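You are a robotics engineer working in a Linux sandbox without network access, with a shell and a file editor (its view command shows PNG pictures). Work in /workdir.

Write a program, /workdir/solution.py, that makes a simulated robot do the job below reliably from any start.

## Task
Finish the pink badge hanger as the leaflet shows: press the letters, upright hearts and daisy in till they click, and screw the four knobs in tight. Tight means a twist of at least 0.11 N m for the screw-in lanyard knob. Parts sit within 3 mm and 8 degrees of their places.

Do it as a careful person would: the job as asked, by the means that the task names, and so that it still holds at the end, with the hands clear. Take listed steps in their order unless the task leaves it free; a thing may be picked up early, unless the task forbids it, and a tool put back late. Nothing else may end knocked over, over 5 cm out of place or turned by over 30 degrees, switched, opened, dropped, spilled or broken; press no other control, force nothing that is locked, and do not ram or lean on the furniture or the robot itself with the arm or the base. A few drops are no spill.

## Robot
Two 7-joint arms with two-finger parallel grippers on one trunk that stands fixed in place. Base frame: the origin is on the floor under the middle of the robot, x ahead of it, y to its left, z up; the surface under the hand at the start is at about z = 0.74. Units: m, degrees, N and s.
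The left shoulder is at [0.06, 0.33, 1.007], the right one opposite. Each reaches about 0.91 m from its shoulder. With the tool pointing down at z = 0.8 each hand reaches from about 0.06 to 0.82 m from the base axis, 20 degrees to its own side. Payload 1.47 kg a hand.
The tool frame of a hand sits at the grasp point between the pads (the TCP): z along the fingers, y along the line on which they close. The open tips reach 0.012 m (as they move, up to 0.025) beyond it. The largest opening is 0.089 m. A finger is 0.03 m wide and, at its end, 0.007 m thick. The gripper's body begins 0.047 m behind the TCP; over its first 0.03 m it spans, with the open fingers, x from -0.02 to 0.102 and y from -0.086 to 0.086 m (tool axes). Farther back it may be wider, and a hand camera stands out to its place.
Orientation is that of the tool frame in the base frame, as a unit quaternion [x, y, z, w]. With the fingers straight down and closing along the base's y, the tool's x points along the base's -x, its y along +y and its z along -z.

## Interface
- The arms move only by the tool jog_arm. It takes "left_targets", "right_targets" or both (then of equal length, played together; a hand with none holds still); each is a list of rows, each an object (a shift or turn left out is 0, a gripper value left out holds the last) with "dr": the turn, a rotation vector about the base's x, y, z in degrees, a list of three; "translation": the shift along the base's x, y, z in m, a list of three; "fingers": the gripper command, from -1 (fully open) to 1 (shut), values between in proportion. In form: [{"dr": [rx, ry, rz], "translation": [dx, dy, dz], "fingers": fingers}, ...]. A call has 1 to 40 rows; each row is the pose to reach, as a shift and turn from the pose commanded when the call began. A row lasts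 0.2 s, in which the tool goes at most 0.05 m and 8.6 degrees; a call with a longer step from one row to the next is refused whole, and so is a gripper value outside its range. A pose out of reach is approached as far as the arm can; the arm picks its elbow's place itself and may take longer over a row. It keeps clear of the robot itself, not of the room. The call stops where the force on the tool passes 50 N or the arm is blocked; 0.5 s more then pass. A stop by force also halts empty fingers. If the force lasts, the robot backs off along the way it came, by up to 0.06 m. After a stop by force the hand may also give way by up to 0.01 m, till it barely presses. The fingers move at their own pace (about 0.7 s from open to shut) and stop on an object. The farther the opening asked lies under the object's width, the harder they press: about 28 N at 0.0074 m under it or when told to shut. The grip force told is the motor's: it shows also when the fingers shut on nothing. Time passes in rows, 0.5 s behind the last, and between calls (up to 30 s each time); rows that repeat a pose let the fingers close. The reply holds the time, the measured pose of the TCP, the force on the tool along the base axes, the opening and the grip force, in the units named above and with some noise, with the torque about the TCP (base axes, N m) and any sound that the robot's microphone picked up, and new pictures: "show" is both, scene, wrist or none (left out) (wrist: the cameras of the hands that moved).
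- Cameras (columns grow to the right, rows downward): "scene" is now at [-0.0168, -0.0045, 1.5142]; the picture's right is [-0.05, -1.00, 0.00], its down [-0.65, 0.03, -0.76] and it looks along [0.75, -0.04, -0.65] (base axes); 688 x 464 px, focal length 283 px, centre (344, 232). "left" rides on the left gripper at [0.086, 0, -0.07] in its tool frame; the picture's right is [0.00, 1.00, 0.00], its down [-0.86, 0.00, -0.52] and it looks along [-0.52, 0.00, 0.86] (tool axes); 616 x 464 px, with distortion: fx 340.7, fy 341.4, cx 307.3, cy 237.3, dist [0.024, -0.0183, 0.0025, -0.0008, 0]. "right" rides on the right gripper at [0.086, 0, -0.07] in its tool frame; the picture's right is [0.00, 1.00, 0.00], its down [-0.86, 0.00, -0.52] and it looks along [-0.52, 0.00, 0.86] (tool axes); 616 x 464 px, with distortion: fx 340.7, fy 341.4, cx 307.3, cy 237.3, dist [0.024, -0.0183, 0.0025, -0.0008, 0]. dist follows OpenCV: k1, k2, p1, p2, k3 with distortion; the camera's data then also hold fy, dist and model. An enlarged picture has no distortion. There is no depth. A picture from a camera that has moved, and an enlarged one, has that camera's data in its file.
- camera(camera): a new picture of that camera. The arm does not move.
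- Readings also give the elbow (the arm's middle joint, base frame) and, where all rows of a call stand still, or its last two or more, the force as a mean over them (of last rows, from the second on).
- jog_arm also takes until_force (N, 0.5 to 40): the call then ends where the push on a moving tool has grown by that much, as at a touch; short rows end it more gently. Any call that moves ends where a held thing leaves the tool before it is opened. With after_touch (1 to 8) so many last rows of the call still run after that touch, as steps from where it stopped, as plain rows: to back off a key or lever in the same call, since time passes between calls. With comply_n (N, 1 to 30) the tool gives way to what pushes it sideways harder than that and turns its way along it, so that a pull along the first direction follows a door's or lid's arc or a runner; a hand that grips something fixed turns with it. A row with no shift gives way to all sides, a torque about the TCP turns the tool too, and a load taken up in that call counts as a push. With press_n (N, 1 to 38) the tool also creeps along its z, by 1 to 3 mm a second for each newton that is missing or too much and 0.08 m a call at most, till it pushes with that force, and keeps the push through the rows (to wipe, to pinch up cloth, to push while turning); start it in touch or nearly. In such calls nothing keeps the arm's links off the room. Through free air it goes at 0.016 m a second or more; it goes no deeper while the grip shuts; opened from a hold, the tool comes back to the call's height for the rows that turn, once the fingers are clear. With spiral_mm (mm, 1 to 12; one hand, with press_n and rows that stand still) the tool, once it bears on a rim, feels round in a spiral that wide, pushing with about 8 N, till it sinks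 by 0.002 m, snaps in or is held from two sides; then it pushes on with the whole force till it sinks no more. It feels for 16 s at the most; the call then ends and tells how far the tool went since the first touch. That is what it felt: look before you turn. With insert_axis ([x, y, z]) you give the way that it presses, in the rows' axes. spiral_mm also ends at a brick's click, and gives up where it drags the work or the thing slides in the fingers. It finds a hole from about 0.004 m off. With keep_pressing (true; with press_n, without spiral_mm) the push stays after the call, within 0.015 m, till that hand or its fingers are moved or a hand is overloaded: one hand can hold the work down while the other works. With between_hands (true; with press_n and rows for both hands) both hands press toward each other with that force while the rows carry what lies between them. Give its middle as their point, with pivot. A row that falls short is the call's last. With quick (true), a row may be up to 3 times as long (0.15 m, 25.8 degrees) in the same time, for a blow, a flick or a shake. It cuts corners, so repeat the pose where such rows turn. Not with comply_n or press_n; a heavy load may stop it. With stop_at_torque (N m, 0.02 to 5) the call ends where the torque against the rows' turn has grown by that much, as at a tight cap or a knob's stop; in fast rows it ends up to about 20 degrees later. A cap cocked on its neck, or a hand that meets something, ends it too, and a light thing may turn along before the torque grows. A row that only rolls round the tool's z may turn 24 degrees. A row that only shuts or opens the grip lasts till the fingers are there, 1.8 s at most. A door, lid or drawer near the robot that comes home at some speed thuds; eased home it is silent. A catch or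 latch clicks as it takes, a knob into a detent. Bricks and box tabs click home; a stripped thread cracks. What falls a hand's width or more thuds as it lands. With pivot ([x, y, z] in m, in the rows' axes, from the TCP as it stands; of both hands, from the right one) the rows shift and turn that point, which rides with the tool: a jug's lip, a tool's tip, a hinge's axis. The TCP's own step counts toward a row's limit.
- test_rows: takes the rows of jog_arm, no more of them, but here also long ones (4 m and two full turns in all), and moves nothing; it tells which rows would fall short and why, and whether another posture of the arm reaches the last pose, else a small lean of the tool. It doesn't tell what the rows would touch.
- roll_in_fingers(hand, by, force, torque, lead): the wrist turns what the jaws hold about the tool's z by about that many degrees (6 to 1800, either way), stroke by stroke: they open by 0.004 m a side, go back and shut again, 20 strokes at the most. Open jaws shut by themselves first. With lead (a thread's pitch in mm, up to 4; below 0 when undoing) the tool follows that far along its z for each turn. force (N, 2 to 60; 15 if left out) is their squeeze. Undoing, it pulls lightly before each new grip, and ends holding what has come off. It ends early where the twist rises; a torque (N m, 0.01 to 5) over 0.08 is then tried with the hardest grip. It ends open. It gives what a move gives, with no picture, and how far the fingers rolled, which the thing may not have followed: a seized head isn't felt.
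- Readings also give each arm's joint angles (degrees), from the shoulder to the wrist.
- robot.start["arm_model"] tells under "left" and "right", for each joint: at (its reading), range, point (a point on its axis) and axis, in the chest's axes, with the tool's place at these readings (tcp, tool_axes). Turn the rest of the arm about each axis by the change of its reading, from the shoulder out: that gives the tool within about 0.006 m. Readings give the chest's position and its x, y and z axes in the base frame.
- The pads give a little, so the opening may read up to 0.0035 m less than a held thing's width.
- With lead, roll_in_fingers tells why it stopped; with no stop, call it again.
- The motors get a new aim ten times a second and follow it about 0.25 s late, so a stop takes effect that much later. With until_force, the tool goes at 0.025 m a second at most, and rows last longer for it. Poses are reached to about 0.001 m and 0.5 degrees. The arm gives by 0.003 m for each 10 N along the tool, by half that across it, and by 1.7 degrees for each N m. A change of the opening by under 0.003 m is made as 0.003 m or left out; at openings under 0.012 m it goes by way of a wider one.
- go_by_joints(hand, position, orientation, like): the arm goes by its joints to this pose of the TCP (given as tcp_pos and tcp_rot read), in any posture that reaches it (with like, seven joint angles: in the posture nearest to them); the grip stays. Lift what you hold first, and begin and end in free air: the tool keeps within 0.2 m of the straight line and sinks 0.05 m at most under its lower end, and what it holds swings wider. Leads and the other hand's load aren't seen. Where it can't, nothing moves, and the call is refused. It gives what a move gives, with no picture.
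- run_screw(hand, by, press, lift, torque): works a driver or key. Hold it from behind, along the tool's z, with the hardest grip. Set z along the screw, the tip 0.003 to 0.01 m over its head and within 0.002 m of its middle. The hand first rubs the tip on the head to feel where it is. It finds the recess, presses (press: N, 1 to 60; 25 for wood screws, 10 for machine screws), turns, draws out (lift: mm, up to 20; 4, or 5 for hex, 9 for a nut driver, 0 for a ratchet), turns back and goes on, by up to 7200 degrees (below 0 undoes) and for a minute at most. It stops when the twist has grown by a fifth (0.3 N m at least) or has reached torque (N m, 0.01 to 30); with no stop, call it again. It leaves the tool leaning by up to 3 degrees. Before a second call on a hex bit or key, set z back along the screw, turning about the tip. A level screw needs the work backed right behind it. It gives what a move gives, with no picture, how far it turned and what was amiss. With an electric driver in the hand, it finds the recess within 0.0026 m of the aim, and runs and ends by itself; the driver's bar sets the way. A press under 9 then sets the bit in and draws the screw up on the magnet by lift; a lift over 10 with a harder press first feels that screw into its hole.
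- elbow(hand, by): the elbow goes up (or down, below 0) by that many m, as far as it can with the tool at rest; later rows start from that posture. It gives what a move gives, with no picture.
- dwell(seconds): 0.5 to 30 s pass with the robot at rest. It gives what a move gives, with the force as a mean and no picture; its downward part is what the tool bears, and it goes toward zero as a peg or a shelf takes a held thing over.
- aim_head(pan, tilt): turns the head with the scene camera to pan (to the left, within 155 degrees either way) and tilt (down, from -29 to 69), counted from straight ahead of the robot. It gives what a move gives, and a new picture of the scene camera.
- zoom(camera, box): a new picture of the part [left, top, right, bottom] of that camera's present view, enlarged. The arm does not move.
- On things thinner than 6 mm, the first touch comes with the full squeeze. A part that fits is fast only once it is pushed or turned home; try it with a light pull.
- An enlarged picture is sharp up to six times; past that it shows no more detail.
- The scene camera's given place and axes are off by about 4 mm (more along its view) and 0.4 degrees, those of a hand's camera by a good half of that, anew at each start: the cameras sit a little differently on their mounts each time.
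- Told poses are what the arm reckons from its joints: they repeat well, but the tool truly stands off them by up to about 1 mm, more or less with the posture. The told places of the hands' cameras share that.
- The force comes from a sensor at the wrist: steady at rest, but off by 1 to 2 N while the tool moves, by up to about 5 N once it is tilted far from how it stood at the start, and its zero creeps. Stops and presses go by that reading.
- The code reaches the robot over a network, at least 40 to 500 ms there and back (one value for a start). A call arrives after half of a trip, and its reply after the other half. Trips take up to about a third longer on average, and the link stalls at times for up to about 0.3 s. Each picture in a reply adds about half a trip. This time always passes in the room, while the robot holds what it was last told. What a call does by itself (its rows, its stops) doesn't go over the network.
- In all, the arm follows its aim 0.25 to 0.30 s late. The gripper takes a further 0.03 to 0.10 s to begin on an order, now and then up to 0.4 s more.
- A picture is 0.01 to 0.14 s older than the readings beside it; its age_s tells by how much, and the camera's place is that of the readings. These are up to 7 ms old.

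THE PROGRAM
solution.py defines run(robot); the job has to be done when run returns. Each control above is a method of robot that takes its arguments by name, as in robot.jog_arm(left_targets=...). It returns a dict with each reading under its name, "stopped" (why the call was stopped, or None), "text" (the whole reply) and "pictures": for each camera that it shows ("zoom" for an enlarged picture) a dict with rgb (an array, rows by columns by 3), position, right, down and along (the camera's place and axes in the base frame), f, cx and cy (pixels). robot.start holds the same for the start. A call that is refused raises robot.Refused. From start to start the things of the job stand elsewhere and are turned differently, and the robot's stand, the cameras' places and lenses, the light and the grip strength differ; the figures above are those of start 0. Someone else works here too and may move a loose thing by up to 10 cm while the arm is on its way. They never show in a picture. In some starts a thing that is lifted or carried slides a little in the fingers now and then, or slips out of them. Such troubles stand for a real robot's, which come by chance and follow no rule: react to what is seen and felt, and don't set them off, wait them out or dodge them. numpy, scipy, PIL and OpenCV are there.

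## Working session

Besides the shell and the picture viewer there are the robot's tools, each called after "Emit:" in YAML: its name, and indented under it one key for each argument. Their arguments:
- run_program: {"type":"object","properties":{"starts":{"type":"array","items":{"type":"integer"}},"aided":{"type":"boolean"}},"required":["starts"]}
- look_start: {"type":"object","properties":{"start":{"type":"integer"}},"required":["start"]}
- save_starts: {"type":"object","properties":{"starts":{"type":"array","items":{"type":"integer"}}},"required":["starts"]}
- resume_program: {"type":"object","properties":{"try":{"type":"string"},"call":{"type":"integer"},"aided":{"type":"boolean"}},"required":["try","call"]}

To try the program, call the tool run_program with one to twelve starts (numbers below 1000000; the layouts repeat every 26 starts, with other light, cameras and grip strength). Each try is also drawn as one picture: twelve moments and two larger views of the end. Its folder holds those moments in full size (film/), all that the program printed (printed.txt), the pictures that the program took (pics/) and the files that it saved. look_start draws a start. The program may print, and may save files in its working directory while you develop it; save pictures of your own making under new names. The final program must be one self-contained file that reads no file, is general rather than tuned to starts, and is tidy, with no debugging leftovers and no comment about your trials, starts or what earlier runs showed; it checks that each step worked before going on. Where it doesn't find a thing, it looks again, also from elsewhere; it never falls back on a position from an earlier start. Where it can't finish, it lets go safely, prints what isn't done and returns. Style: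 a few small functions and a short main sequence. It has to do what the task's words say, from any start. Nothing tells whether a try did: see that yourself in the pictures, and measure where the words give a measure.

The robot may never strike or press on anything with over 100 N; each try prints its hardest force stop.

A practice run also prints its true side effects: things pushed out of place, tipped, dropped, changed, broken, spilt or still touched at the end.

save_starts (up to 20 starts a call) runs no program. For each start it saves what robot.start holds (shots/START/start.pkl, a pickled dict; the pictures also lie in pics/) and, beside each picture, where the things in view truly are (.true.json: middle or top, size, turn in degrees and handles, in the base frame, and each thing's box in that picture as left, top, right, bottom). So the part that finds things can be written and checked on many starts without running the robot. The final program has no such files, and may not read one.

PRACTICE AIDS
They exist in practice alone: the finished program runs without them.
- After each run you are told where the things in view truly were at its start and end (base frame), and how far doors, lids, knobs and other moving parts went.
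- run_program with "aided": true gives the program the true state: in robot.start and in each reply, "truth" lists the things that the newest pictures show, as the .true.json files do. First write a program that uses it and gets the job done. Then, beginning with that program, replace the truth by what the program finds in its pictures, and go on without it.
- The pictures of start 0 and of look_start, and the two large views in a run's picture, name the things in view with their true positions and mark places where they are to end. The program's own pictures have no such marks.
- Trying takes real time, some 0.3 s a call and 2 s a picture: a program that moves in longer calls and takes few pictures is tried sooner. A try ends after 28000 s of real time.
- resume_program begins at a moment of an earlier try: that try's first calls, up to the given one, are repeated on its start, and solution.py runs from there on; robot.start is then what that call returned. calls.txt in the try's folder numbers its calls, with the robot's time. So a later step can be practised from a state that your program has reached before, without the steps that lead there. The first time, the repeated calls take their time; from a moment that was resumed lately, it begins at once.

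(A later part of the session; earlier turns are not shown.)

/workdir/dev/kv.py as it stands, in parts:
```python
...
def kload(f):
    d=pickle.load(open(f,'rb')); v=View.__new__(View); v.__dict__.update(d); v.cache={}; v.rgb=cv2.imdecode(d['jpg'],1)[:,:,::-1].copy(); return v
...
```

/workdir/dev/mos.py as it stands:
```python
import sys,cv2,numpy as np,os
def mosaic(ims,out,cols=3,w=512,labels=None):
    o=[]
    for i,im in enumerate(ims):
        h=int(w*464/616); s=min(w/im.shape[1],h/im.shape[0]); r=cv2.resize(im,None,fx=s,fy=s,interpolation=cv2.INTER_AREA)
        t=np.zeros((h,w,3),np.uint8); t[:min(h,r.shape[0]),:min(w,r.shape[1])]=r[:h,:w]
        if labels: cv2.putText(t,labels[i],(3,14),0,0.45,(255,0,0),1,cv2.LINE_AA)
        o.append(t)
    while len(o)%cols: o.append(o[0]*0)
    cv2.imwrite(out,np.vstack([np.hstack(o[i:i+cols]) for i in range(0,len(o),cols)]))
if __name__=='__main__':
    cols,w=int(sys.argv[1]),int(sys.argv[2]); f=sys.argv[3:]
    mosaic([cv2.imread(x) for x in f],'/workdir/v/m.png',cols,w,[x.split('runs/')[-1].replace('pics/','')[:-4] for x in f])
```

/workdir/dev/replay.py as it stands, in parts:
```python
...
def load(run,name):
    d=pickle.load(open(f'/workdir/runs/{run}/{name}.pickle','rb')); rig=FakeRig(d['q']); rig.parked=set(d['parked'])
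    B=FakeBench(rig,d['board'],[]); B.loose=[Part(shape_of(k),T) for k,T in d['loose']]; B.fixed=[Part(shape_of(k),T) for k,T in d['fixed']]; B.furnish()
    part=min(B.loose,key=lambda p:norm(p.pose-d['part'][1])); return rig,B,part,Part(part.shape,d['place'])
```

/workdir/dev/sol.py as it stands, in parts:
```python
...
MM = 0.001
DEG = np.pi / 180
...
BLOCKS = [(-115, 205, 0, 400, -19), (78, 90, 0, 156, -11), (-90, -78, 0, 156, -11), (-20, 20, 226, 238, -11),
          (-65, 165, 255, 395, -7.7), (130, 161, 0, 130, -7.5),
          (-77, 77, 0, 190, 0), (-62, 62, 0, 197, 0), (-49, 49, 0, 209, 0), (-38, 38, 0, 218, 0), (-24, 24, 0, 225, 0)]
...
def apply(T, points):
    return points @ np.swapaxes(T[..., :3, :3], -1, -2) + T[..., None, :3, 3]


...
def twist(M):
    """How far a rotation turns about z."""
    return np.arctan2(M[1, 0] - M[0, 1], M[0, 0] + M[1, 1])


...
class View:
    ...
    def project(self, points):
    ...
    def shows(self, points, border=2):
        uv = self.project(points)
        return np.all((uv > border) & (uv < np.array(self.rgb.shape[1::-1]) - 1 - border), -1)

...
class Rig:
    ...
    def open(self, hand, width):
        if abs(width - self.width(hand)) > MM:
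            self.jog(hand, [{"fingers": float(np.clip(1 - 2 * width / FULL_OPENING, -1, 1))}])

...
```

```bash
cd /workdir; cat src/8_board.py src/9_survey.py
```

```text
# ---------------------------------------------------------------- the plaque's holes

def plaque_holes():
    return np.vstack([peg_centres(kind) + np.array([x, y, 0]) * MM for kind, x, y in PLACES])


def dark_dots(view, low, high, step=0.5 * MM):
    """The pixels of the round holes that show on a level rectangle, given by two corners."""
    x, y = (np.arange(a, b, step) for a, b in zip(low[:2], high[:2]))
    plane = grid(x, y, [low[2]]).reshape(len(x), len(y), 3)
    red = view.sample(view.project(plane), 0.5 * step * view.scale((low + high) / 2))[..., 0]
    ground = cv2.morphologyEx(red, cv2.MORPH_CLOSE, np.ones((int(11 * MM / step) | 1,) * 2, np.uint8))
    dark = (1 - red / np.maximum(ground, 1)) * (ground > 50)
    found = []
    for column, row, across, down, _ in cv2.connectedComponentsWithStats(np.uint8(dark > 0.3))[2][1:]:
        if min(row, column) > 2 and 2.5 * MM < min(across, down) * step and max(across, down) * step < 10.5 * MM:
            window = np.s_[row - 2:row + down + 2, column - 2:column + across + 2]
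            points, weight = plane[window].reshape(-1, 3), np.clip(dark[window] / dark[window].max() - 0.35, 0, 0.3).ravel()
            narrow, wide = np.sqrt(np.linalg.eigvalsh(np.cov(points[:, :2].T, aweights=weight)))
            if max(0.78 * wide, 1.05 * MM) < narrow < 2.1 * MM:
                found.append(np.average(points, 0, weight))
    found = np.reshape(found, (-1, 3))
    return view.project(found[view.shows(found, 6)])


def match_holes(view, holes, within):
    """Which of these holes (all on one level) show, and at which pixels, if they are that far off at the most."""
    pixels = dark_dots(view, holes.min(0) - [0.02, 0.02, 0], holes.max(0) + [0.02, 0.02, 0])
    if len(pixels) == 0:
        return np.zeros(0, int), pixels
    offsets = view.on_level(pixels, holes[0, 2]) - holes[:, None]
    offsets = offsets[np.arange(len(holes)), (nearest := norm(offsets, axis=-1).argmin(1))]
    near = np.flatnonzero(norm(offsets, axis=1) < within)
    if len(near) > 2:
        near = near[norm(offsets[near] - np.median(offsets[near], 0), axis=1) < 3 * MM]
    return near, pixels[nearest[near]]


def find_board(view):
    """The board's rough pose from the pattern of the plaque's holes, if enough of it shows."""
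    pixels = dark_dots(view, np.array([0.3, -0.65, PLAQUE_HEIGHT]), np.array([0.85, 0.55, PLAQUE_HEIGHT]), MM)
    best = (10, None)
    if len(pixels) > best[0]:
        dots = view.on_level(pixels, PLAQUE_HEIGHT)
        for R in turn(2, np.arange(-12, 13, 2) * DEG):
            offsets = (dots[:, None] - plaque_holes() @ R.T).reshape(-1, 3)
            misfit = norm(offsets[:, None] - offsets, axis=-1) / (5 * MM)
            votes = np.maximum(1 - misfit ** 2, 0).sum(1)
            if votes.max() > best[0]:
                best = (votes.max(), pose(R, offsets[misfit[votes.argmax()] < 1].mean(0)))
    return best[1]


def nudge(x):
    return pose(Rotation.from_rotvec(x[3:]).as_matrix(), x[:3])


def calibrate(views, board, leeway):
    """The camera's mount and the board's pose that fit the plaque's holes best."""
    holes = plaque_holes()
    matches = [match_holes(view, apply(board, holes), 12 * MM) for view in views]

    def misfit(x):
        T, errors = board @ nudge(np.r_[x[6:9], 0, 0, x[9]]), []
        for view, (shown, pixels) in zip(views, matches):
            view.pose = view.told @ nudge(x[:6])
            errors.append((view.project(apply(T, holes[shown])) - pixels).ravel())
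        return np.concatenate(errors + [x[:3] / (6 * MM), x[3:6] / 0.008, x[6:] / leeway])

    x = least_squares(misfit, np.zeros(10), x_scale=MM, loss="soft_l1", f_scale=0.3).x
    return nudge(x[:6]), board @ nudge(np.r_[x[6:9], 0, 0, x[9]])


def sight_holes(view, holes, target):
    """Where the target pose is, going by those holes round it that show."""
    holes = holes[norm(holes - target[:3, 3], axis=1) < 0.16]
    shown, pixels = match_holes(view, holes, 6 * MM)
    local = apply(inv(target), holes[shown])
    noise = (0.3 + norm(local, axis=1, keepdims=True) / 0.15)

    def misfit(x):
        errors = (view.project(apply(target @ nudge(x), local)) - pixels) / noise
        return np.r_[errors.ravel(), x / [2 * MM, 2 * MM, MM, 0.003, 0.003, 0.005]]

    note("  holes shown", len(shown), keep("holes", view))  # dev
    return target @ nudge(least_squares(misfit, np.zeros(6), x_scale=MM, loss="soft_l1").x)


# ---------------------------------------------------------------- finding the parts

def standing_out(colour, free):
    """For each family of parts, how far each spot of a picture (2 mm to the pixel) stands out in its way."""
    colour = np.log(colour + 10)
    red, green, blue = np.moveaxis(colour, -1, 0)
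    drab = free & (green - red >= np.percentile((green - red)[free], 60))
    r, g, b = np.moveaxis(colour - np.median(colour[drab], 0), -1, 0) * free
    hue = abs(r - g) + abs(g - b)

    def over_ground(tint, size):
        return tint - (cv2.medianBlur(np.uint8(np.clip(tint * 50 + 128, 0, 255)), size) - 128.0) / 50

    return {"letter": np.minimum(over_ground(-np.maximum(r, g), 55), 0.9) - 1.2 * np.maximum(r - b - 0.1, 0),
            "heart": over_ground(r - np.maximum(g, b), 31), "daisy": over_ground(np.minimum(r, g) - b, 31),
            "knob": 1.5 * np.minimum(over_ground(np.minimum(g, b), 31), np.minimum(g, b) + 0.15) - np.maximum(hue - 0.15, 0)}


def spots_in(view, board, covered):
    """The (strength, family, point) of what may be loose parts, leaving out the leaflet and the covered things."""
    corner = np.array([-330, WALL + 30, -10]) * MM
    x, y = np.arange(0, 670, 2), np.arange(0, LEFT_END - WALL - 45, 2)
    plane = apply(board, corner + grid(x, y, [0]) * MM).reshape(len(x), len(y), 3)
    foot, right, left, _, lean = LEAFLET
    leaflet = apply(board, np.array([(foot + h * lean, y, TABLE + h) for h in (0, 130) for y in (right, left)]) * MM)
    free, eye = np.uint8(view.shows(plane)), apply(inv(board), view.eye[None])[0] - corner
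    for thing in [leaflet] + covered:
        rays = apply(inv(board), thing) - corner - eye
        shadow = eye - rays * eye[2] / np.minimum(rays[:, 2:], -0.01)
        cv2.fillConvexPoly(free, cv2.convexHull(np.int32(shadow[:, 1::-1] / (2 * MM))), 0)
    free = cv2.erode(free, np.ones((5, 5), np.uint8)) > 0
    if not free.any():
        return []
    spots = []
    for family, score in standing_out(view.sample(view.project(plane), MM * view.scale(board[:3, 3])), free).items():
        score = cv2.GaussianBlur(np.float32(np.maximum(score, 0) * free), (0, 0), 5 if family == "letter" else 3)
        peaks = (score == ndimage.maximum_filter(score, 19 if family == "letter" else 15)) & (score > 0.15)
        spots += [(strength, family, point) for strength, point in zip(score[peaks], plane[peaks])]
    return spots
```

```bash
cd /workdir; cp -r src dev/src_bak4; grep -c TROUBLE runs/016_*/log.txt; grep -h -A3 DRAG runs/016_*/log.txt | cut -c1-200; echo; grep TROUBLE runs/016_*/log.txt | cut -c1-200
```

```text
runs/016_start48/log.txt:6
runs/016_start53/log.txt:3
runs/016_start54/log.txt:0
runs/016_start55/log.txt:2
runs/016_start57/log.txt:2
runs/016_start62/log.txt:0
runs/016_start63/log.txt:6
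runs/016_start65/log.txt:1
runs/016_start73/log.txt:2
runs/016_start75/log.txt:1
runs/016_start82/log.txt:0
runs/016_start90/log.txt:1
[145 276s] DRAG A right [-0.02 -0.03  0.  ] z [ 0.22 -0.13 -0.97] of 9
[152 294s]   dragged [-14.75 -26.5  -10.99] [-0.5, 0.3, -0.2] None
[158 302s] inspect letter right [ 0.78 -0.54  0.75] k047 [-0.3   0.27  0.63]
[160 305s]   found A merit 28.80 rival 26.36 share 0.54 [ 794.32 -518.76  742.92] tilt 93.32 k048
--
[166 318s] DRAG A right [-0.01  0.03  0.  ] z [ 0.26  0.   -0.97] of 9
[172 335s]   dragged [-13.63  26.85   3.01] [-0.8, 1.1, 5.1] None
[178 343s] inspect letter right [ 0.78 -0.49  0.75] k051 [-0.34  0.17  0.82]
[180 346s]   found A merit 41.09 rival 20.10 share 0.65 [ 788.73 -509.98  753.76] tilt 90.11 k052
--
[186 359s] DRAG A right [0.   0.03 0.  ] z [ 0.26  0.   -0.97] of 7
[192 377s]   dragged [ 1.28 31.08  2.14] [0.4, 1.2, 3.7] None
[198 385s] inspect letter right [ 0.79 -0.48  0.75] k055 [-0.29  0.08  0.72]
[200 387s]   found D merit 16.69 rival 16.67 share 0.57 [ 788.15 -504.04  763.54] tilt 92.87 k056
--
[206 400s] DRAG A right [0.   0.03 0.  ] z [ 0.26  0.   -0.97] of 7
[212 417s]   dragged [ 1.51 31.24  3.26] [-0.1, 0.9, 4.6] None
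[218 426s] inspect letter right [ 0.79 -0.48  0.75] k059 [-0.28  0.1   0.71]
[220 428s]   found A merit 45.39 rival 37.82 share 0.60 [ 802.12 -510.78  749.74] tilt 170.37 k060

runs/016_start48/log.txt:[350 726s] TROUBLE the fingers met something at the heart
runs/016_start48/log.txt:[368 758s] TROUBLE the fingers met something at the heart
runs/016_start48/log.txt:[386 790s] TROUBLE the fingers met something at the heart
runs/016_start48/log.txt:[404 821s] TROUBLE the fingers met something at the heart
runs/016_start48/log.txt:[517 1210s] TROUBLE the fingers met something at the knob
runs/016_start48/log.txt:[672 1860s] TROUBLE the knob isn't in its place
runs/016_start53/log.txt:[320 637s] TROUBLE the heart lies differently now
runs/016_start53/log.txt:[386 795s] TROUBLE the heart lies differently now
runs/016_start53/log.txt:[613 1563s] TROUBLE the knob isn't in its place
runs/016_start55/log.txt:[181 378s] TROUBLE the A lies differently now
runs/016_start55/log.txt:[340 766s] TROUBLE the A lies differently now
runs/016_start57/log.txt:[224 490s] TROUBLE the A lies differently now
runs/016_start57/log.txt:[267 595s] TROUBLE the A lies differently now
runs/016_start63/log.txt:[217 420s] TROUBLE no hand gets there
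runs/016_start63/log.txt:[225 437s] TROUBLE the fingers can't get at the G
runs/016_start63/log.txt:[297 580s] TROUBLE the fingers can't get at the E
runs/016_start63/log.txt:[405 814s] TROUBLE the heart isn't where it was laid
runs/016_start63/log.txt:[437 878s] TROUBLE the heart isn't in the fingers
runs/016_start63/log.txt:[622 1272s] TROUBLE the knob isn't where it was laid
runs/016_start65/log.txt:[123 240s] TROUBLE the B didn't come up
runs/016_start73/log.txt:[354 829s] TROUBLE the heart lies differently now
runs/016_start73/log.txt:[419 1012s] TROUBLE the heart didn't come up
runs/016_start75/log.txt:[583 1526s] TROUBLE the knob isn't in its place
runs/016_start90/log.txt:[371 940s] TROUBLE go_by_joints was refused: it found no way there; nothing moved
```

```bash
cd /workdir; cat dev/devlog.py dev/kv.py dev/fake.py; cat dev/all.sh dev/stress.py dev/replay.py
```

```text
import time,pickle,numpy as np
np.set_printoptions(precision=2,suppress=True,linewidth=200)
S={'n':0,'clock':0,'k':0}
def note(*a):
    with open('log.txt','a') as f: print('[%d %.0fs]'%(S['n'],S['clock']),*[('%.2f'%x if isinstance(x,(float,np.floating)) else x) for x in a],file=f)
def trace(rig,control,args):
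    S['n']+=1; st=rig.state; S['clock']=st['clock']; h=args.get('hand') or ('left' if 'left_targets' in args else 'right')
    with open('trace.txt','a') as f:
        print('#%d'%S['n'],control,h,{k:v for k,v in args.items() if 'targets' not in k and k not in('like','orientation','position','hand')},'t=%.1f'%st['clock'],'p',np.array(st[h+'_tcp_pos'])*1000,'F',st[h+'_force'],'M',st[h+'_ft_torque'],'w',st[h+'_gripper_width'],'stop',str(st['stopped'])[:150],file=f)
        for l in st['text'].split('\n'):
            if l.split(':')[0] not in st and l.strip() and 'joints allow' not in l and 'as much as was asked' not in l: print('     ',l[:600],file=f)
        for k in st:
            if k not in S.setdefault('keys',set(st)) and 'mean force' not in k and 'stopped in' not in k and 'joints allow' not in k: print('      KEY',k,st[k],file=f)
def keep(name,view,**extra):
    import cv2
    S['k']+=1; d={k:v for k,v in vars(view).items() if k not in('cache','rgb')}; d['jpg']=cv2.imencode('.jpg',view.rgb[:,:,::-1],[1,97])[1]
    for k,v in extra.items():
        if k=='parts': v=[(p[0].kind,p[1]) for p in v]
        d[k]=v
    pickle.dump(d,open('k%03d_%s.pkl'%(S['k'],name),'wb'))
    return 'k%03d'%S['k']
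    
_trace=trace
def trace(rig,control,args):
    _trace(rig,control,args)
    if S['clock']>LIMIT: raise RuntimeError('dev time limit')
LIMIT=3400
def dump(name,bench,**extra):
    rig=bench.rig
    d=dict(board=bench.board,loose=[(p.shape.kind,p.pose) for p in bench.loose],fixed=[(p.shape.kind,p.pose) for p in bench.fixed],mount=rig.mount,parked=rig.parked,q={h:rig.joints(h) for h in ('left','right')},**extra)
    pickle.dump(d,open('%s.pickle'%name,'wb'))
"""kv.py rundir cols w k001 k002 ... -> v/m.png with fitted parts drawn"""
import sys,glob,pickle
from ds import *
from mos import mosaic
def kload(f):
    d=pickle.load(open(f,'rb')); v=View.__new__(View); v.__dict__.update(d); v.cache={}; v.rgb=cv2.imdecode(d['jpg'],1)[:,:,::-1].copy(); return v
if __name__=='__main__':
    cols,w=int(sys.argv[1]),int(sys.argv[2]); ims=[];lab=[]
    for a in sys.argv[3:]:
        if '_start' in a: run=a; continue
        for f in sorted(glob.glob(f'/workdir/runs/{run}/k{a}*.pkl')):
            v=kload(f); ims.append(draw(v,getattr(v,'parts',[]))); lab.append(run[9:]+' '+f.split('/')[-1][1:-4])
    mosaic(ims[:30],'/workdir/v/m.png',cols,w,lab)
"""kinematic stand-in for the robot: runs the real planning/travel code against a known layout"""
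import sys,glob,pickle,time,collections,io,contextlib
import sol
from ds import *
LOG=[]
def lognote(*a): LOG.append(' '.join('%.2f'%x if isinstance(x,(float,np.floating)) else str(x) for x in a))
sol.note=lognote; sol.trace=lambda *a:None; sol.keep=lambda *a,**k:''; sol.dump=lambda *a,**k:None
def track(hand,q,T):
    for _ in range(30):
        Ts=forward(hand,q+np.vstack([np.zeros(7),1e-5*np.eye(7)]))[0]
        e=np.r_[T[:3,3]-Ts[0,:3,3],0.3*rotvec(T[:3,:3]@Ts[0,:3,:3].T)]
        if norm(e)<1e-5: break
        J=np.c_[(Ts[1:,:3,3]-Ts[0,:3,3]),0.3*rotvec(Ts[1:,:3,:3]@Ts[0,:3,:3].T)].T/1e-5
        q=np.clip(q+J.T@np.linalg.solve(J@J.T+1e-5*np.eye(6),e),*LIMITS)
    return q,norm(e)
class FakeRig(Rig):
    def __init__(s,q):
        s.q=dict(q); s.w=dict.fromkeys(SIDE,FULL_OPENING); s.load=dict.fromkeys(SIDE,NOTHING); s.parked=set(); s.heard=''; s.state=collections.defaultdict(float); s.calls=0; s.grab=0.02; s.short=0
    def tool(s,h): return forward(h,s.q[h])[0]
    def joints(s,h): return s.q[h]
    def width(s,h): return s.w[h]
    def view(s,*a): return None
    def call(s,control,**a):
        s.calls+=1
        if control=='go_by_joints': s.q[a['hand']]=np.array(a['like'])*DEG
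        elif control=='jog_arm':
            h='left' if 'left_targets' in a else 'right'; T=s.tool(h)
            for r in a[h+'_targets']:
                if 'fingers' in r: s.w[h]=FULL_OPENING*(1-r['fingers'])/2 if r['fingers']<1 else s.grab
                if 'dr' in r:
                    s.q[h],e=track(h,s.q[h],pose(Rotation.from_rotvec(np.array(r['dr'])*DEG).as_matrix()@T[:3,:3],T[:3,3]+r['translation']))
                    if e>0.002: s.short+=1; lognote('SHORT',e,s.q[h]/DEG); return 'fell short'
        return None
def rests(shape):
    centre=shape.corner+np.argwhere(shape.solid).mean(0)*shape.CELL; hull=ConvexHull(shape.points-centre); corners=hull.points[hull.vertices]
    nudges=np.vstack([turn(2,np.arange(16)*np.pi/8)@turn(1,l*DEG)@UP for l in (3,6,10)]); ups=[]
    for *d,level in hull.equations[np.argsort(-hull.equations[:,3])]:
        u=-np.array(d)
        if (corners@facing(u)@-nudges.T).max(0).min()>-level*(1 if shape.rings else 0.99) and all(np.max(shape.twins[:,:3,:3]@u@v)<0.97 for v in ups): ups.append(u)
    return ups
rests=lru_cache(None)(rests)
def drop_on(room,part):
    return Part(part.shape,shifted(part.pose,-room.above(outline(part)).min()*UP))
def settle(part,room):
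    up=part.pose[2,:3]; ups=[t[:3,:3]@u for u in rests(part.shape) for t in part.shape.twins]
    if up[2]>0.6 and part.shape.rings: ups=[u for u in ups if u[2]>0.6]
    u=max(ups,key=lambda u:u@up); w=part.pose[:3,:3]@u; ax=np.cross(w,UP); R=Rotation.from_rotvec(unit(ax)*np.arccos(np.clip(w[2],-1,1))).as_matrix()@part.pose[:3,:3]
    return drop_on(room,Part(part.shape,pose(R,middle(part)-R@part.shape.centre)))
class FakeBench(Bench):
    def __init__(s,rig,board,parts): s.rig,s.board,s.loose,s.fixed=rig,board,list(parts),[]; s.loose=[s.grounded(p) for p in parts]; s.furnish(); s.left=None; s.gone=[]
    def forget(s,part): Bench.forget(s,part); s.gone=[part]
    def survey(s): s.rig.park(*SIDE)
    def sweep(s,p): pass
    def inspect(s,family,point):
        h=s.rig.look_at(SIDE,point,CLOSE_UP); a=RANDOM.uniform(0,6.3); s.rig.look_at([h],point,CLOSE_UP,np.array([.7*np.cos(a),.7*np.sin(a),-1]))
        if s.left is not None: p=settle(s.left,s.rig.room); s.left=None; s.record(p); return p
        return None if any(norm(middle(p)-point)<0.01 for p in s.gone) else True
_let_go,_pick=sol.let_go,sol.pick
def let_go(bench,hand,held):
    p=_let_go(bench,hand,held); bench.left=p if p.pose[0,3]<0.47 else None; return p
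def pick(bench,part,hand,grip,width): bench.rig.grab=width; lognote('PICK',part.shape.kind,middle(part),int(tilt(part.pose))); return _pick(bench,part,hand,grip,width)
def insert(bench,hand,held,place): bench.rig.shift(hand,-0.022*UP); return True
def feel(rig,place,part):
    rig.grab=0
    try: return _feel(rig,place,part)
    except Lost: return next(iter(set(SIDE)-rig.parked)),0
_feel=sol.feel_top
def press_home(rig,place,part,clicks): feel(rig,place,part); return True
def screw_home(bench,place,knob): bench.rig.grab=0.025; h,held=sol.grip_knob(bench.rig,place,knob); _let_go(bench,h,held); feel(bench.rig,place,knob)
sol.let_go,sol.pick,sol.insert,sol.press_home,sol.screw_home=let_go,pick,insert,press_home,screw_home
sol.look_down=lambda rig,hand,part,in_hole=False:part
sol.see_held=lambda rig,hand,held:(held,True)
_drag=sol.drag
def drag(bench,part):
    bench.rig.grab=0; ins=bench.inspect
    def inspect(family,point):
        bench.left=Part(part.shape,shifted(part.pose,point-middle(part))); return ins(family,point)
    bench.inspect=inspect
    try: _drag(bench,part)
    finally: del bench.inspect
sol.drag=drag
def parked_q(room):
    q={}
    for h in SIDE:
        Q,c=postures(h,pose(turn(2,SIDE[h]*np.pi/2)@turn(0,np.pi),[0.33,0.43 if h=='left' else room.wall+0.25,1.0]),room,1,0); q[h]=Q[c.argmin()]
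    return q
def play(board,parts,look=True):
    LOG.clear(); rig=FakeRig(parked_q(Room(board,parts))); bench=FakeBench(rig,board,parts); failed=[]
    for p in sorted(parts,key=lambda p:-p.pose[1,3]) if look else []:
        try: bench.inspect(p.shape.family,middle(p))
        except Trouble as e: lognote('TROUBLE look',e,middle(p))
    with contextlib.redirect_stdout(io.StringIO()):
        for place in bench.places():
            if not any(p.shape is place.shape for p in bench.loose): continue
            if install(bench,place): bench.record(place,fixed=True)
            else: failed.append(place.shape.kind)
    return failed,rig
def layouts():
    return pickle.load(open('/workdir/dev/layouts.pickle','rb'))
if __name__=='__main__':
    sol.MOST_TRIES=6; L=layouts()
    for s in (map(int,sys.argv[1:]) if sys.argv[1:] else sorted(L)):
        t=time.time(); board,parts=L[s]; failed,rig=play(board,[Part(shape_of(k),T) for k,T in parts])
        print(s,'parts',len(parts),'failed',failed,'moves',sum(l.startswith('MOVE') for l in LOG),'calls',rig.calls,'short',rig.short,'%.0fs'%(time.time()-t),dict(collections.Counter(l[8:70] for l in LOG if l.startswith('TROUBLE'))),flush=True)
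        open('/tmp/fake%d.log'%s,'w').write('\n'.join(LOG))
#!/bin/bash
cd /workdir/dev; (timeout 560 python fake.py 0 2 4 6 8 10 12 14 16 18 20 22 24 > /tmp/a.txt 2>&1 &) ; timeout 560 python fake.py 1 3 5 7 9 11 13 15 17 19 21 23 25 > /tmp/b.txt 2>&1; while pgrep -f "python fake.py" >/dev/null; do sleep 2; done; cat /tmp/a.txt /tmp/b.txt | sort -n
from fake import *
sol.MOST_TRIES=8
def case(seed):
    r=np.random.default_rng(seed); board=pose(p=[0.557,r.uniform(-0.225,-0.025),0.768]); k=r.choice(13); kind=PLACES[k][0]; sh=shape_of(kind)
    places=[Part(shape_of(kd), board @ pose(p=np.array([x, y, 0]) * MM)) for kd, x, y in PLACES]; room=Room(board,places[:k])
    while True:
        ups=rests(sh); u=ups[r.integers(len(ups))]; R=turn(2,r.uniform(0,6.3))@facing(u).T
        p=np.array([r.uniform(0.24,0.82),board[1,3]+r.uniform(-0.53,0.53),0.9]); part=drop_on(room,Part(sh,pose(R,p)))
        pts=outline(part); ground=pts[:,2]-room.above(pts)
        if np.ptp(ground)<1e-4 and ground[0]<0.77: return board,places,k,part
if __name__=='__main__':
  for seed in range(int(sys.argv[1]),int(sys.argv[2])):
    board,places,k,part=case(seed); LOG.clear(); t=time.time()
    rig=FakeRig(parked_q(Room(board,[]))); bench=FakeBench(rig,board,[part]); bench.fixed=places[:k]; bench.furnish()
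    with contextlib.redirect_stdout(io.StringIO()): ok=install(bench,places[k])
    n=sum(l.startswith('MOVE') for l in LOG); d=sum(l.startswith('DRAG') for l in LOG); tr=dict(collections.Counter(l[8:70] for l in LOG if l.startswith('TROUBLE')))
    print(seed,'OK' if ok else 'FAIL',part.shape.kind,'x %.3f y-c %.3f z %.3f c %.3f'%(*(middle(part)-[0,board[1,3],0]),board[1,3]),'tilt',int(tilt(part.pose)),'moves',n,'drags',d,'short',rig.short,'%.0fs'%(time.time()-t),tr or '',flush=True)
    open('/tmp/stress%d.log'%seed,'w').write('\n'.join(LOG))
from fake import *
def load(run,name):
    d=pickle.load(open(f'/workdir/runs/{run}/{name}.pickle','rb')); rig=FakeRig(d['q']); rig.parked=set(d['parked'])
    B=FakeBench(rig,d['board'],[]); B.loose=[Part(shape_of(k),T) for k,T in d['loose']]; B.fixed=[Part(shape_of(k),T) for k,T in d['fixed']]; B.furnish()
    part=min(B.loose,key=lambda p:norm(p.pose-d['part'][1])); return rig,B,part,Part(part.shape,d['place'])
```

```bash
cd /workdir; awk -F'[][ ]' '$2>=330 && $2<=440' runs/016_start48/log.txt | cut -c1-210; echo ......; awk -F'[][ ]' '$2>=500 && $2<=535' runs/016_start48/log.txt | cut -c1-210
```

```text
[330 683s]   holes [ 0.41 -0.96 -0.08] touch [0.12 0.24 6.44]
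[331 686s]   pushed [0.02 0.14 0.24]
[333 689s]   see heart left share 0.95 moved [ 0.11 -0.23 -0.04] [ 0.51  0.44 -0.36] k081
[333 689s]   seat? [ 0.47 -0.93  0.08] lean 0.80 twist -0.42
[339 700s]   fingertips at [ 0.2  -0.19 -0.2 ] left
[340 703s]   pressed 24 [-2.2, 0.5, 24.9] snap
[342 708s] === DONE heart
[342 708s]   best stop place 8.03 [ 0.58 -0.3   0.77] 1.00
[342 708s] MOVE heart right to place pick z [ 0.32  0.33 -0.89] put z [ 0.35  0.35 -0.87] w 26.02
[348 722s]   see heart right share 0.89 moved [-0.69  0.73 -0.11] [ 1.72  0.97 -0.29] k082
[350 726s]   touched [-2.53 -3.27  9.5 ]
[350 726s] TROUBLE the fingers met something at the heart
[356 734s] inspect heart right [ 0.75 -0.5   0.76] k083 [-1.05  1.08]
[358 737s]   found heart merit 68.11 rival 59.36 share 0.93 [ 746.73 -500.41  759.79] tilt 38.48 k084
[361 741s]   found heart merit 41.94 rival 22.07 share 0.69 [ 746.66 -500.44  761.79] tilt 39.43 k085
[361 741s]   best stop place 8.13 [ 0.58 -0.3   0.77] 1.00
[361 741s] MOVE heart right to place pick z [ 0.31  0.31 -0.9 ] put z [ 0.35  0.35 -0.87] w 26.02
[366 754s]   see heart right share 0.88 moved [-0.27  0.14 -0.27] [1.84 0.05 0.6 ] k086
[368 758s]   touched [-4.16 -3.01 10.89]
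[368 758s] TROUBLE the fingers met something at the heart
[374 767s] inspect heart right [ 0.75 -0.5   0.76] k087 [-1.05]
[376 769s]   found heart merit 68.32 rival 57.26 share 0.93 [ 746.39 -500.44  760.03] tilt 38.47 k088
[379 773s]   found heart merit 42.88 rival 23.92 share 0.69 [ 746.39 -500.52  762.11] tilt 39.61 k089
[379 773s]   best stop place 9.05 [ 0.58 -0.3   0.77] 1.00
[379 773s] MOVE heart right to place pick z [ 0.33  0.32 -0.89] put z [ 0.35  0.35 -0.87] w 26.02
[384 786s]   see heart right share 0.89 moved [ 0.38  0.24 -0.26] [ 1.52  1.45 -0.14] k090
[386 790s]   touched [-2.84 -3.72  9.96]
[386 790s] TROUBLE the fingers met something at the heart
[392 798s] inspect heart right [ 0.75 -0.5   0.76] k091 [-1.05  1.06]
[394 801s]   found heart merit 68.28 rival 59.23 share 0.93 [ 746.39 -500.47  759.68] tilt 38.43 k092
[397 805s]   found heart merit 40.85 rival 20.31 share 0.68 [ 746.45 -500.5   761.73] tilt 39.72 k093
[397 805s]   best stop place 9.05 [ 0.58 -0.3   0.77] 1.00
[397 805s] MOVE heart right to place pick z [ 0.32  0.32 -0.89] put z [ 0.35  0.35 -0.87] w 26.02
[402 818s]   see heart right share 0.89 moved [ 0.14  0.14 -0.17] [ 1.3   1.01 -0.19] k094
[404 821s]   touched [-4.33 -3.8  10.73]
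[404 821s] TROUBLE the fingers met something at the heart
[410 830s] inspect heart right [ 0.75 -0.5   0.76] k095 [-1.04  1.07]
[412 832s]   found heart merit 67.83 rival 57.65 share 0.93 [ 746.76 -500.17  759.95] tilt 38.46 k096
[415 836s]   found heart merit 32.58 rival 10.75 share 0.60 [ 746.66 -500.2   762.51] tilt 39.46 k097
[415 836s]   best stop place 11.59 [ 0.58 -0.3   0.77] 1.00
[415 836s] MOVE heart right to place pick z [ 0.36  0.38 -0.85] put z [ 0.28  0.42 -0.87] w 26.95
[420 849s]   see heart right share 0.88 moved [-0.12 -0.1  -0.3 ] [ 1.42 -0.43  0.18] k098
[423 855s]   shut 0.05 [0.0, -0.2, -0.1] off [-0.53 -0.48  0.37]
[424 857s]   held 0.87 shift [-0.38 -0.52  0.84] turn [-0.92  0.37 -0.35] k099
[428 865s]   held 0.86 shift [1.25 0.25 0.48] turn [-0.23  0.5  -0.32] k100
[428 865s]   holes shown 2 k101
[430 870s]   holes [-0.48  0.35 -0.22] touch [ 0.63 -0.7   6.84]
[431 872s]   spiral [-0.47 -0.3  -0.56] stopped in row 2 (right hand): it sank and bears again, or is held from two sides; the commanded pose is now the measured one
[433 875s]   see heart right share 0.94 moved [-0.47 -0.13  0.34] [-0.27  0.5   1.66] k102
[433 875s]   seat? [-1.31 -0.03 -0.41] lean 0.17 twist 2.01
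[439 886s]   fingertips at [-0.27  0.21  0.2 ] right
[440 889s]   pressed 24 [-0.3, -0.3, 23.5] snap
......
[500 1074s]   rolled 1080.00 None [0.0, -0.6, -0.4] None
[501 1136s]   rolled 1000.00 None [0.0, -0.6, -0.6] None
[502 1167s]   rolled 86.00 the twist at the wrist rose to the torque asked for [0.2, -0.6, -0.4] None
[503 1179s]   rolled 2.00 the twist at the wrist rose to the torque asked for [0.0, -0.7, -0.3] None
[510 1190s]   fingertips at [ 0.18  0.4  -0.7 ] right
[511 1192s] === DONE knob
[511 1192s]   best stop table 16.57 [0.33 0.02 0.75] 0.12
[511 1192s] MOVE knob right to table pick z [ 0.28 -0.07 -0.96] put z [ 0.32 -0.32 -0.89] w 25.00
[515 1206s]   see knob right share 0.66 moved [0.29 0.92 0.33] [-0.13 -0.97  0.43] k114
[517 1210s]   touched [0.31 1.28 5.61]
[517 1210s] TROUBLE the fingers met something at the knob
[523 1220s] inspect knob right [ 0.76 -0.13  0.76] k115 [-0.27 -0.24  0.67]
[525 1222s]   found knob merit 100.10 rival 21.79 share 0.89 [ 758.26 -128.45  754.95] tilt 91.82 k116
[528 1227s]   found knob merit 82.35 rival 0 share 0.78 [ 757.97 -128.58  756.26] tilt 93.42 k117
[528 1227s]   best stop table 16.68 [0.33 0.02 0.75] 0.12
[528 1227s] MOVE knob right to table pick z [ 0.29  0.02 -0.96] put z [ 0.32 -0.32 -0.89] w 25.00
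[533 1239s]   see knob right share 0.67 moved [0.33 0.16 0.15] [0.23 0.05 0.1 ] k118
```

```bash
cd /workdir/dev; python kv.py 3 520 016_start48 082 083 084 085 114 116; grep -n -E "^#(349|350|367|368|385|386|403|404|421|422|516|517) " ../runs/016_start48/trace.txt | cut -c1-260
```

```text
357:#349 jog_arm right {'until_force': 5} t=722.9 p [ 730.2 -528.   812.5] F [-0.1, -0.2, -0.4] M [0.04, -0.01, 0.04] w 0.0323 stop None
358:#350 jog_arm right {'until_force': 5} t=725.9 p [ 739.4 -520.3  791.9] F [-0.4, -0.2, 0.3] M [0.08, 0.05, 0.06] w 0.0323 stop stopped in row 11 (right hand): the force on the tool changed by as much as was asked; the commanded pose now lies on the row's li
375:#367 jog_arm right {'until_force': 5} t=755.5 p [ 730.8 -526.9  813.5] F [0.0, -0.7, -0.6] M [0.11, -0.02, 0.06] w 0.0323 stop None
376:#368 jog_arm right {'until_force': 5} t=758.4 p [ 738.2 -519.   792.2] F [-0.4, 0.3, 0.8] M [0.12, 0.02, 0.05] w 0.0319 stop stopped in row 11 (right hand): the force on the tool changed by as much as was asked; the commanded pose now lies on the row's lin
393:#385 jog_arm right {'until_force': 5} t=786.9 p [ 730.7 -526.3  812.2] F [0.2, -0.2, -0.7] M [0.05, -0.02, 0.06] w 0.0315 stop None
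394:#386 jog_arm right {'until_force': 5} t=789.7 p [ 739.8 -519.7  791.2] F [0.4, 0.1, 0.7] M [0.09, 0.02, 0.05] w 0.0315 stop stopped in row 11 (right hand): the force on the tool changed by as much as was asked; the commanded pose now lies on the row's line
411:#403 jog_arm right {'until_force': 5} t=818.6 p [ 731.  -527.5  812.7] F [0.0, -0.8, -0.3] M [0.11, -0.01, 0.09] w 0.0315 stop None
412:#404 jog_arm right {'until_force': 5} t=821.2 p [ 738.1 -519.8  792. ] F [-0.1, -0.2, 0.0] M [0.07, -0.03, 0.06] w 0.0315 stop stopped in row 10 (right hand): the force on the tool changed by as much as was asked; the commanded pose now lies on the row's l
429:#421 jog_arm right {'until_force': 5} t=850.6 p [ 729.7 -530.   810.9] F [-0.1, -0.6, -0.5] M [0.1, -0.04, 0.07] w 0.0327 stop None
430:#422 jog_arm right {'until_force': 5} t=853.5 p [ 740.4 -516.8  783.1] F [0.8, -0.4, -0.1] M [0.04, -0.05, 0.07] w 0.0327 stop None
535:#516 jog_arm right {'until_force': 5} t=1206.8 p [ 768.5 -124.9  819. ] F [0.1, -0.4, -0.3] M [0.02, 0.0, 0.03] w 0.0308 stop None
536:#517 jog_arm right {'until_force': 5} t=1210.3 p [ 768.7 -126.   786.1] F [-0.3, -0.6, -0.2] M [-0.01, 0.06, 0.03] w 0.0308 stop stopped in row 13 (right hand): the force on the tool changed by as much as was asked; the commanded pose now lies on the row's
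```

View /workdir/v/m.png

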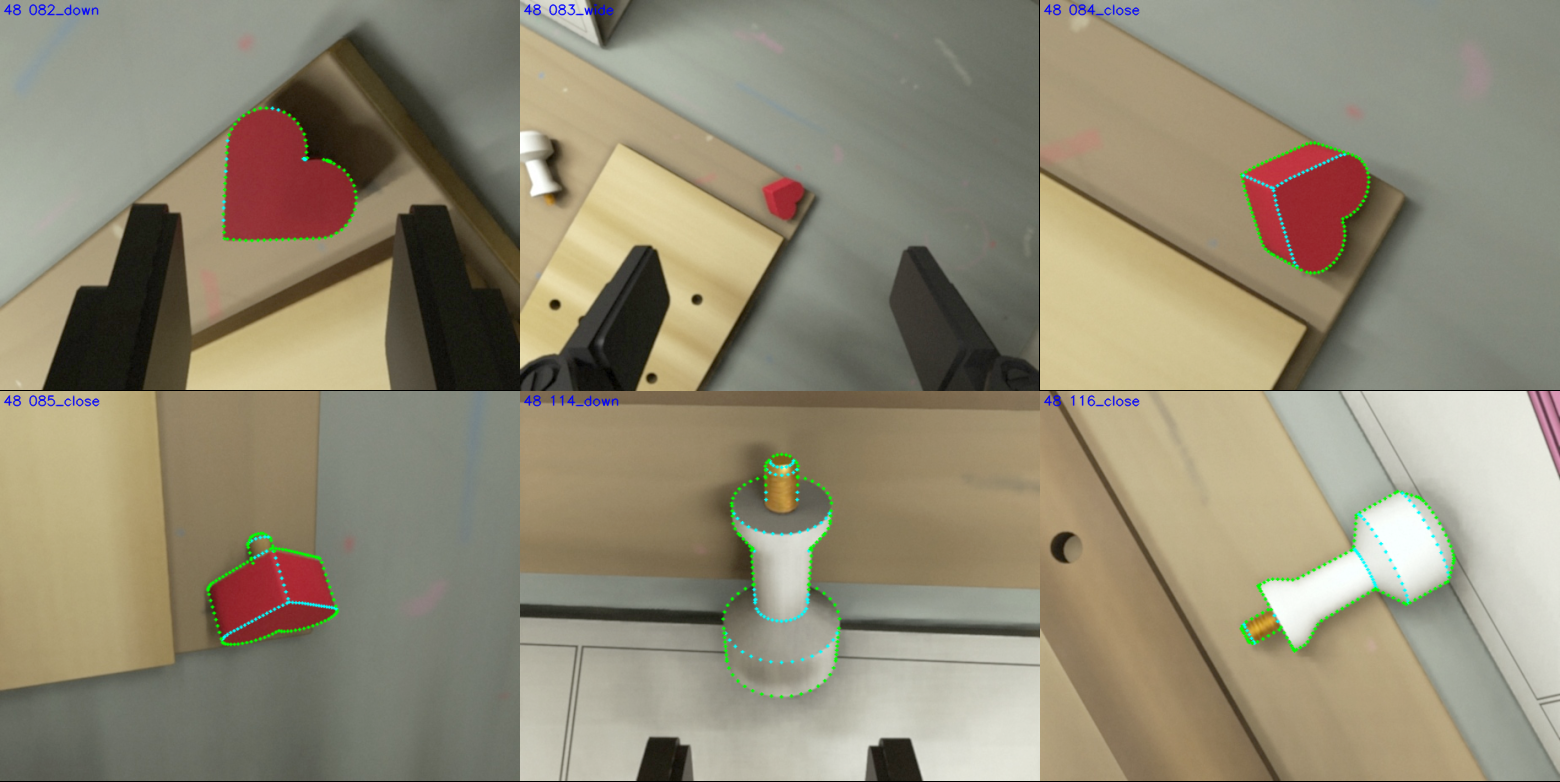

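```bash
cd /workdir/dev; cat > ovl.py <<'E'
"""ovl.py run k.. : draws the room's blocks over kept pictures"""
import sys
from kv import *
from mos import mosaic
ims=[];lab=[]
for a in sys.argv[1:]:
    if '_start' in a:
        run=a; board=pickle.load(open(sorted(glob.glob(f'/workdir/runs/{run}/plan*.pickle'))[0],'rb'))['board']; print(run,board[:3,3],twist(board)/DEG); continue
    for f in sorted(glob.glob(f'/workdir/runs/{run}/k{a}*.pkl')):
        v=kload(f); im=cv2.resize(v.rgb,None,fx=2,fy=2,interpolation=cv2.INTER_CUBIC)
        for x0,x1,y0,y1,top in BLOCKS[:6]:
            for s in (1,-1):
                c=np.array([(x0,y0*s,top),(x1,y0*s,top),(x1,y1*s,top),(x0,y1*s,top),(x0,y0*s,top)])*MM
                P=np.vstack([np.linspace(p,q,200) for p,q in zip(c,c[1:])]); P=apply(board,P); P=P[v.shows(P)]
                for u in v.project(P): cv2.circle(im,tuple(np.int32((u+.25)*2)),1,(0,255,0),-1)
        ims.append(im); lab.append(run[9:]+' '+a)
mosaic(ims,'/workdir/v/m.png',2,800,lab)
E
python ovl.py 016_start48 083 084 085 115
```

```text
016_start48 [ 0.556 -0.125  0.768] -0.008041804209229802
```

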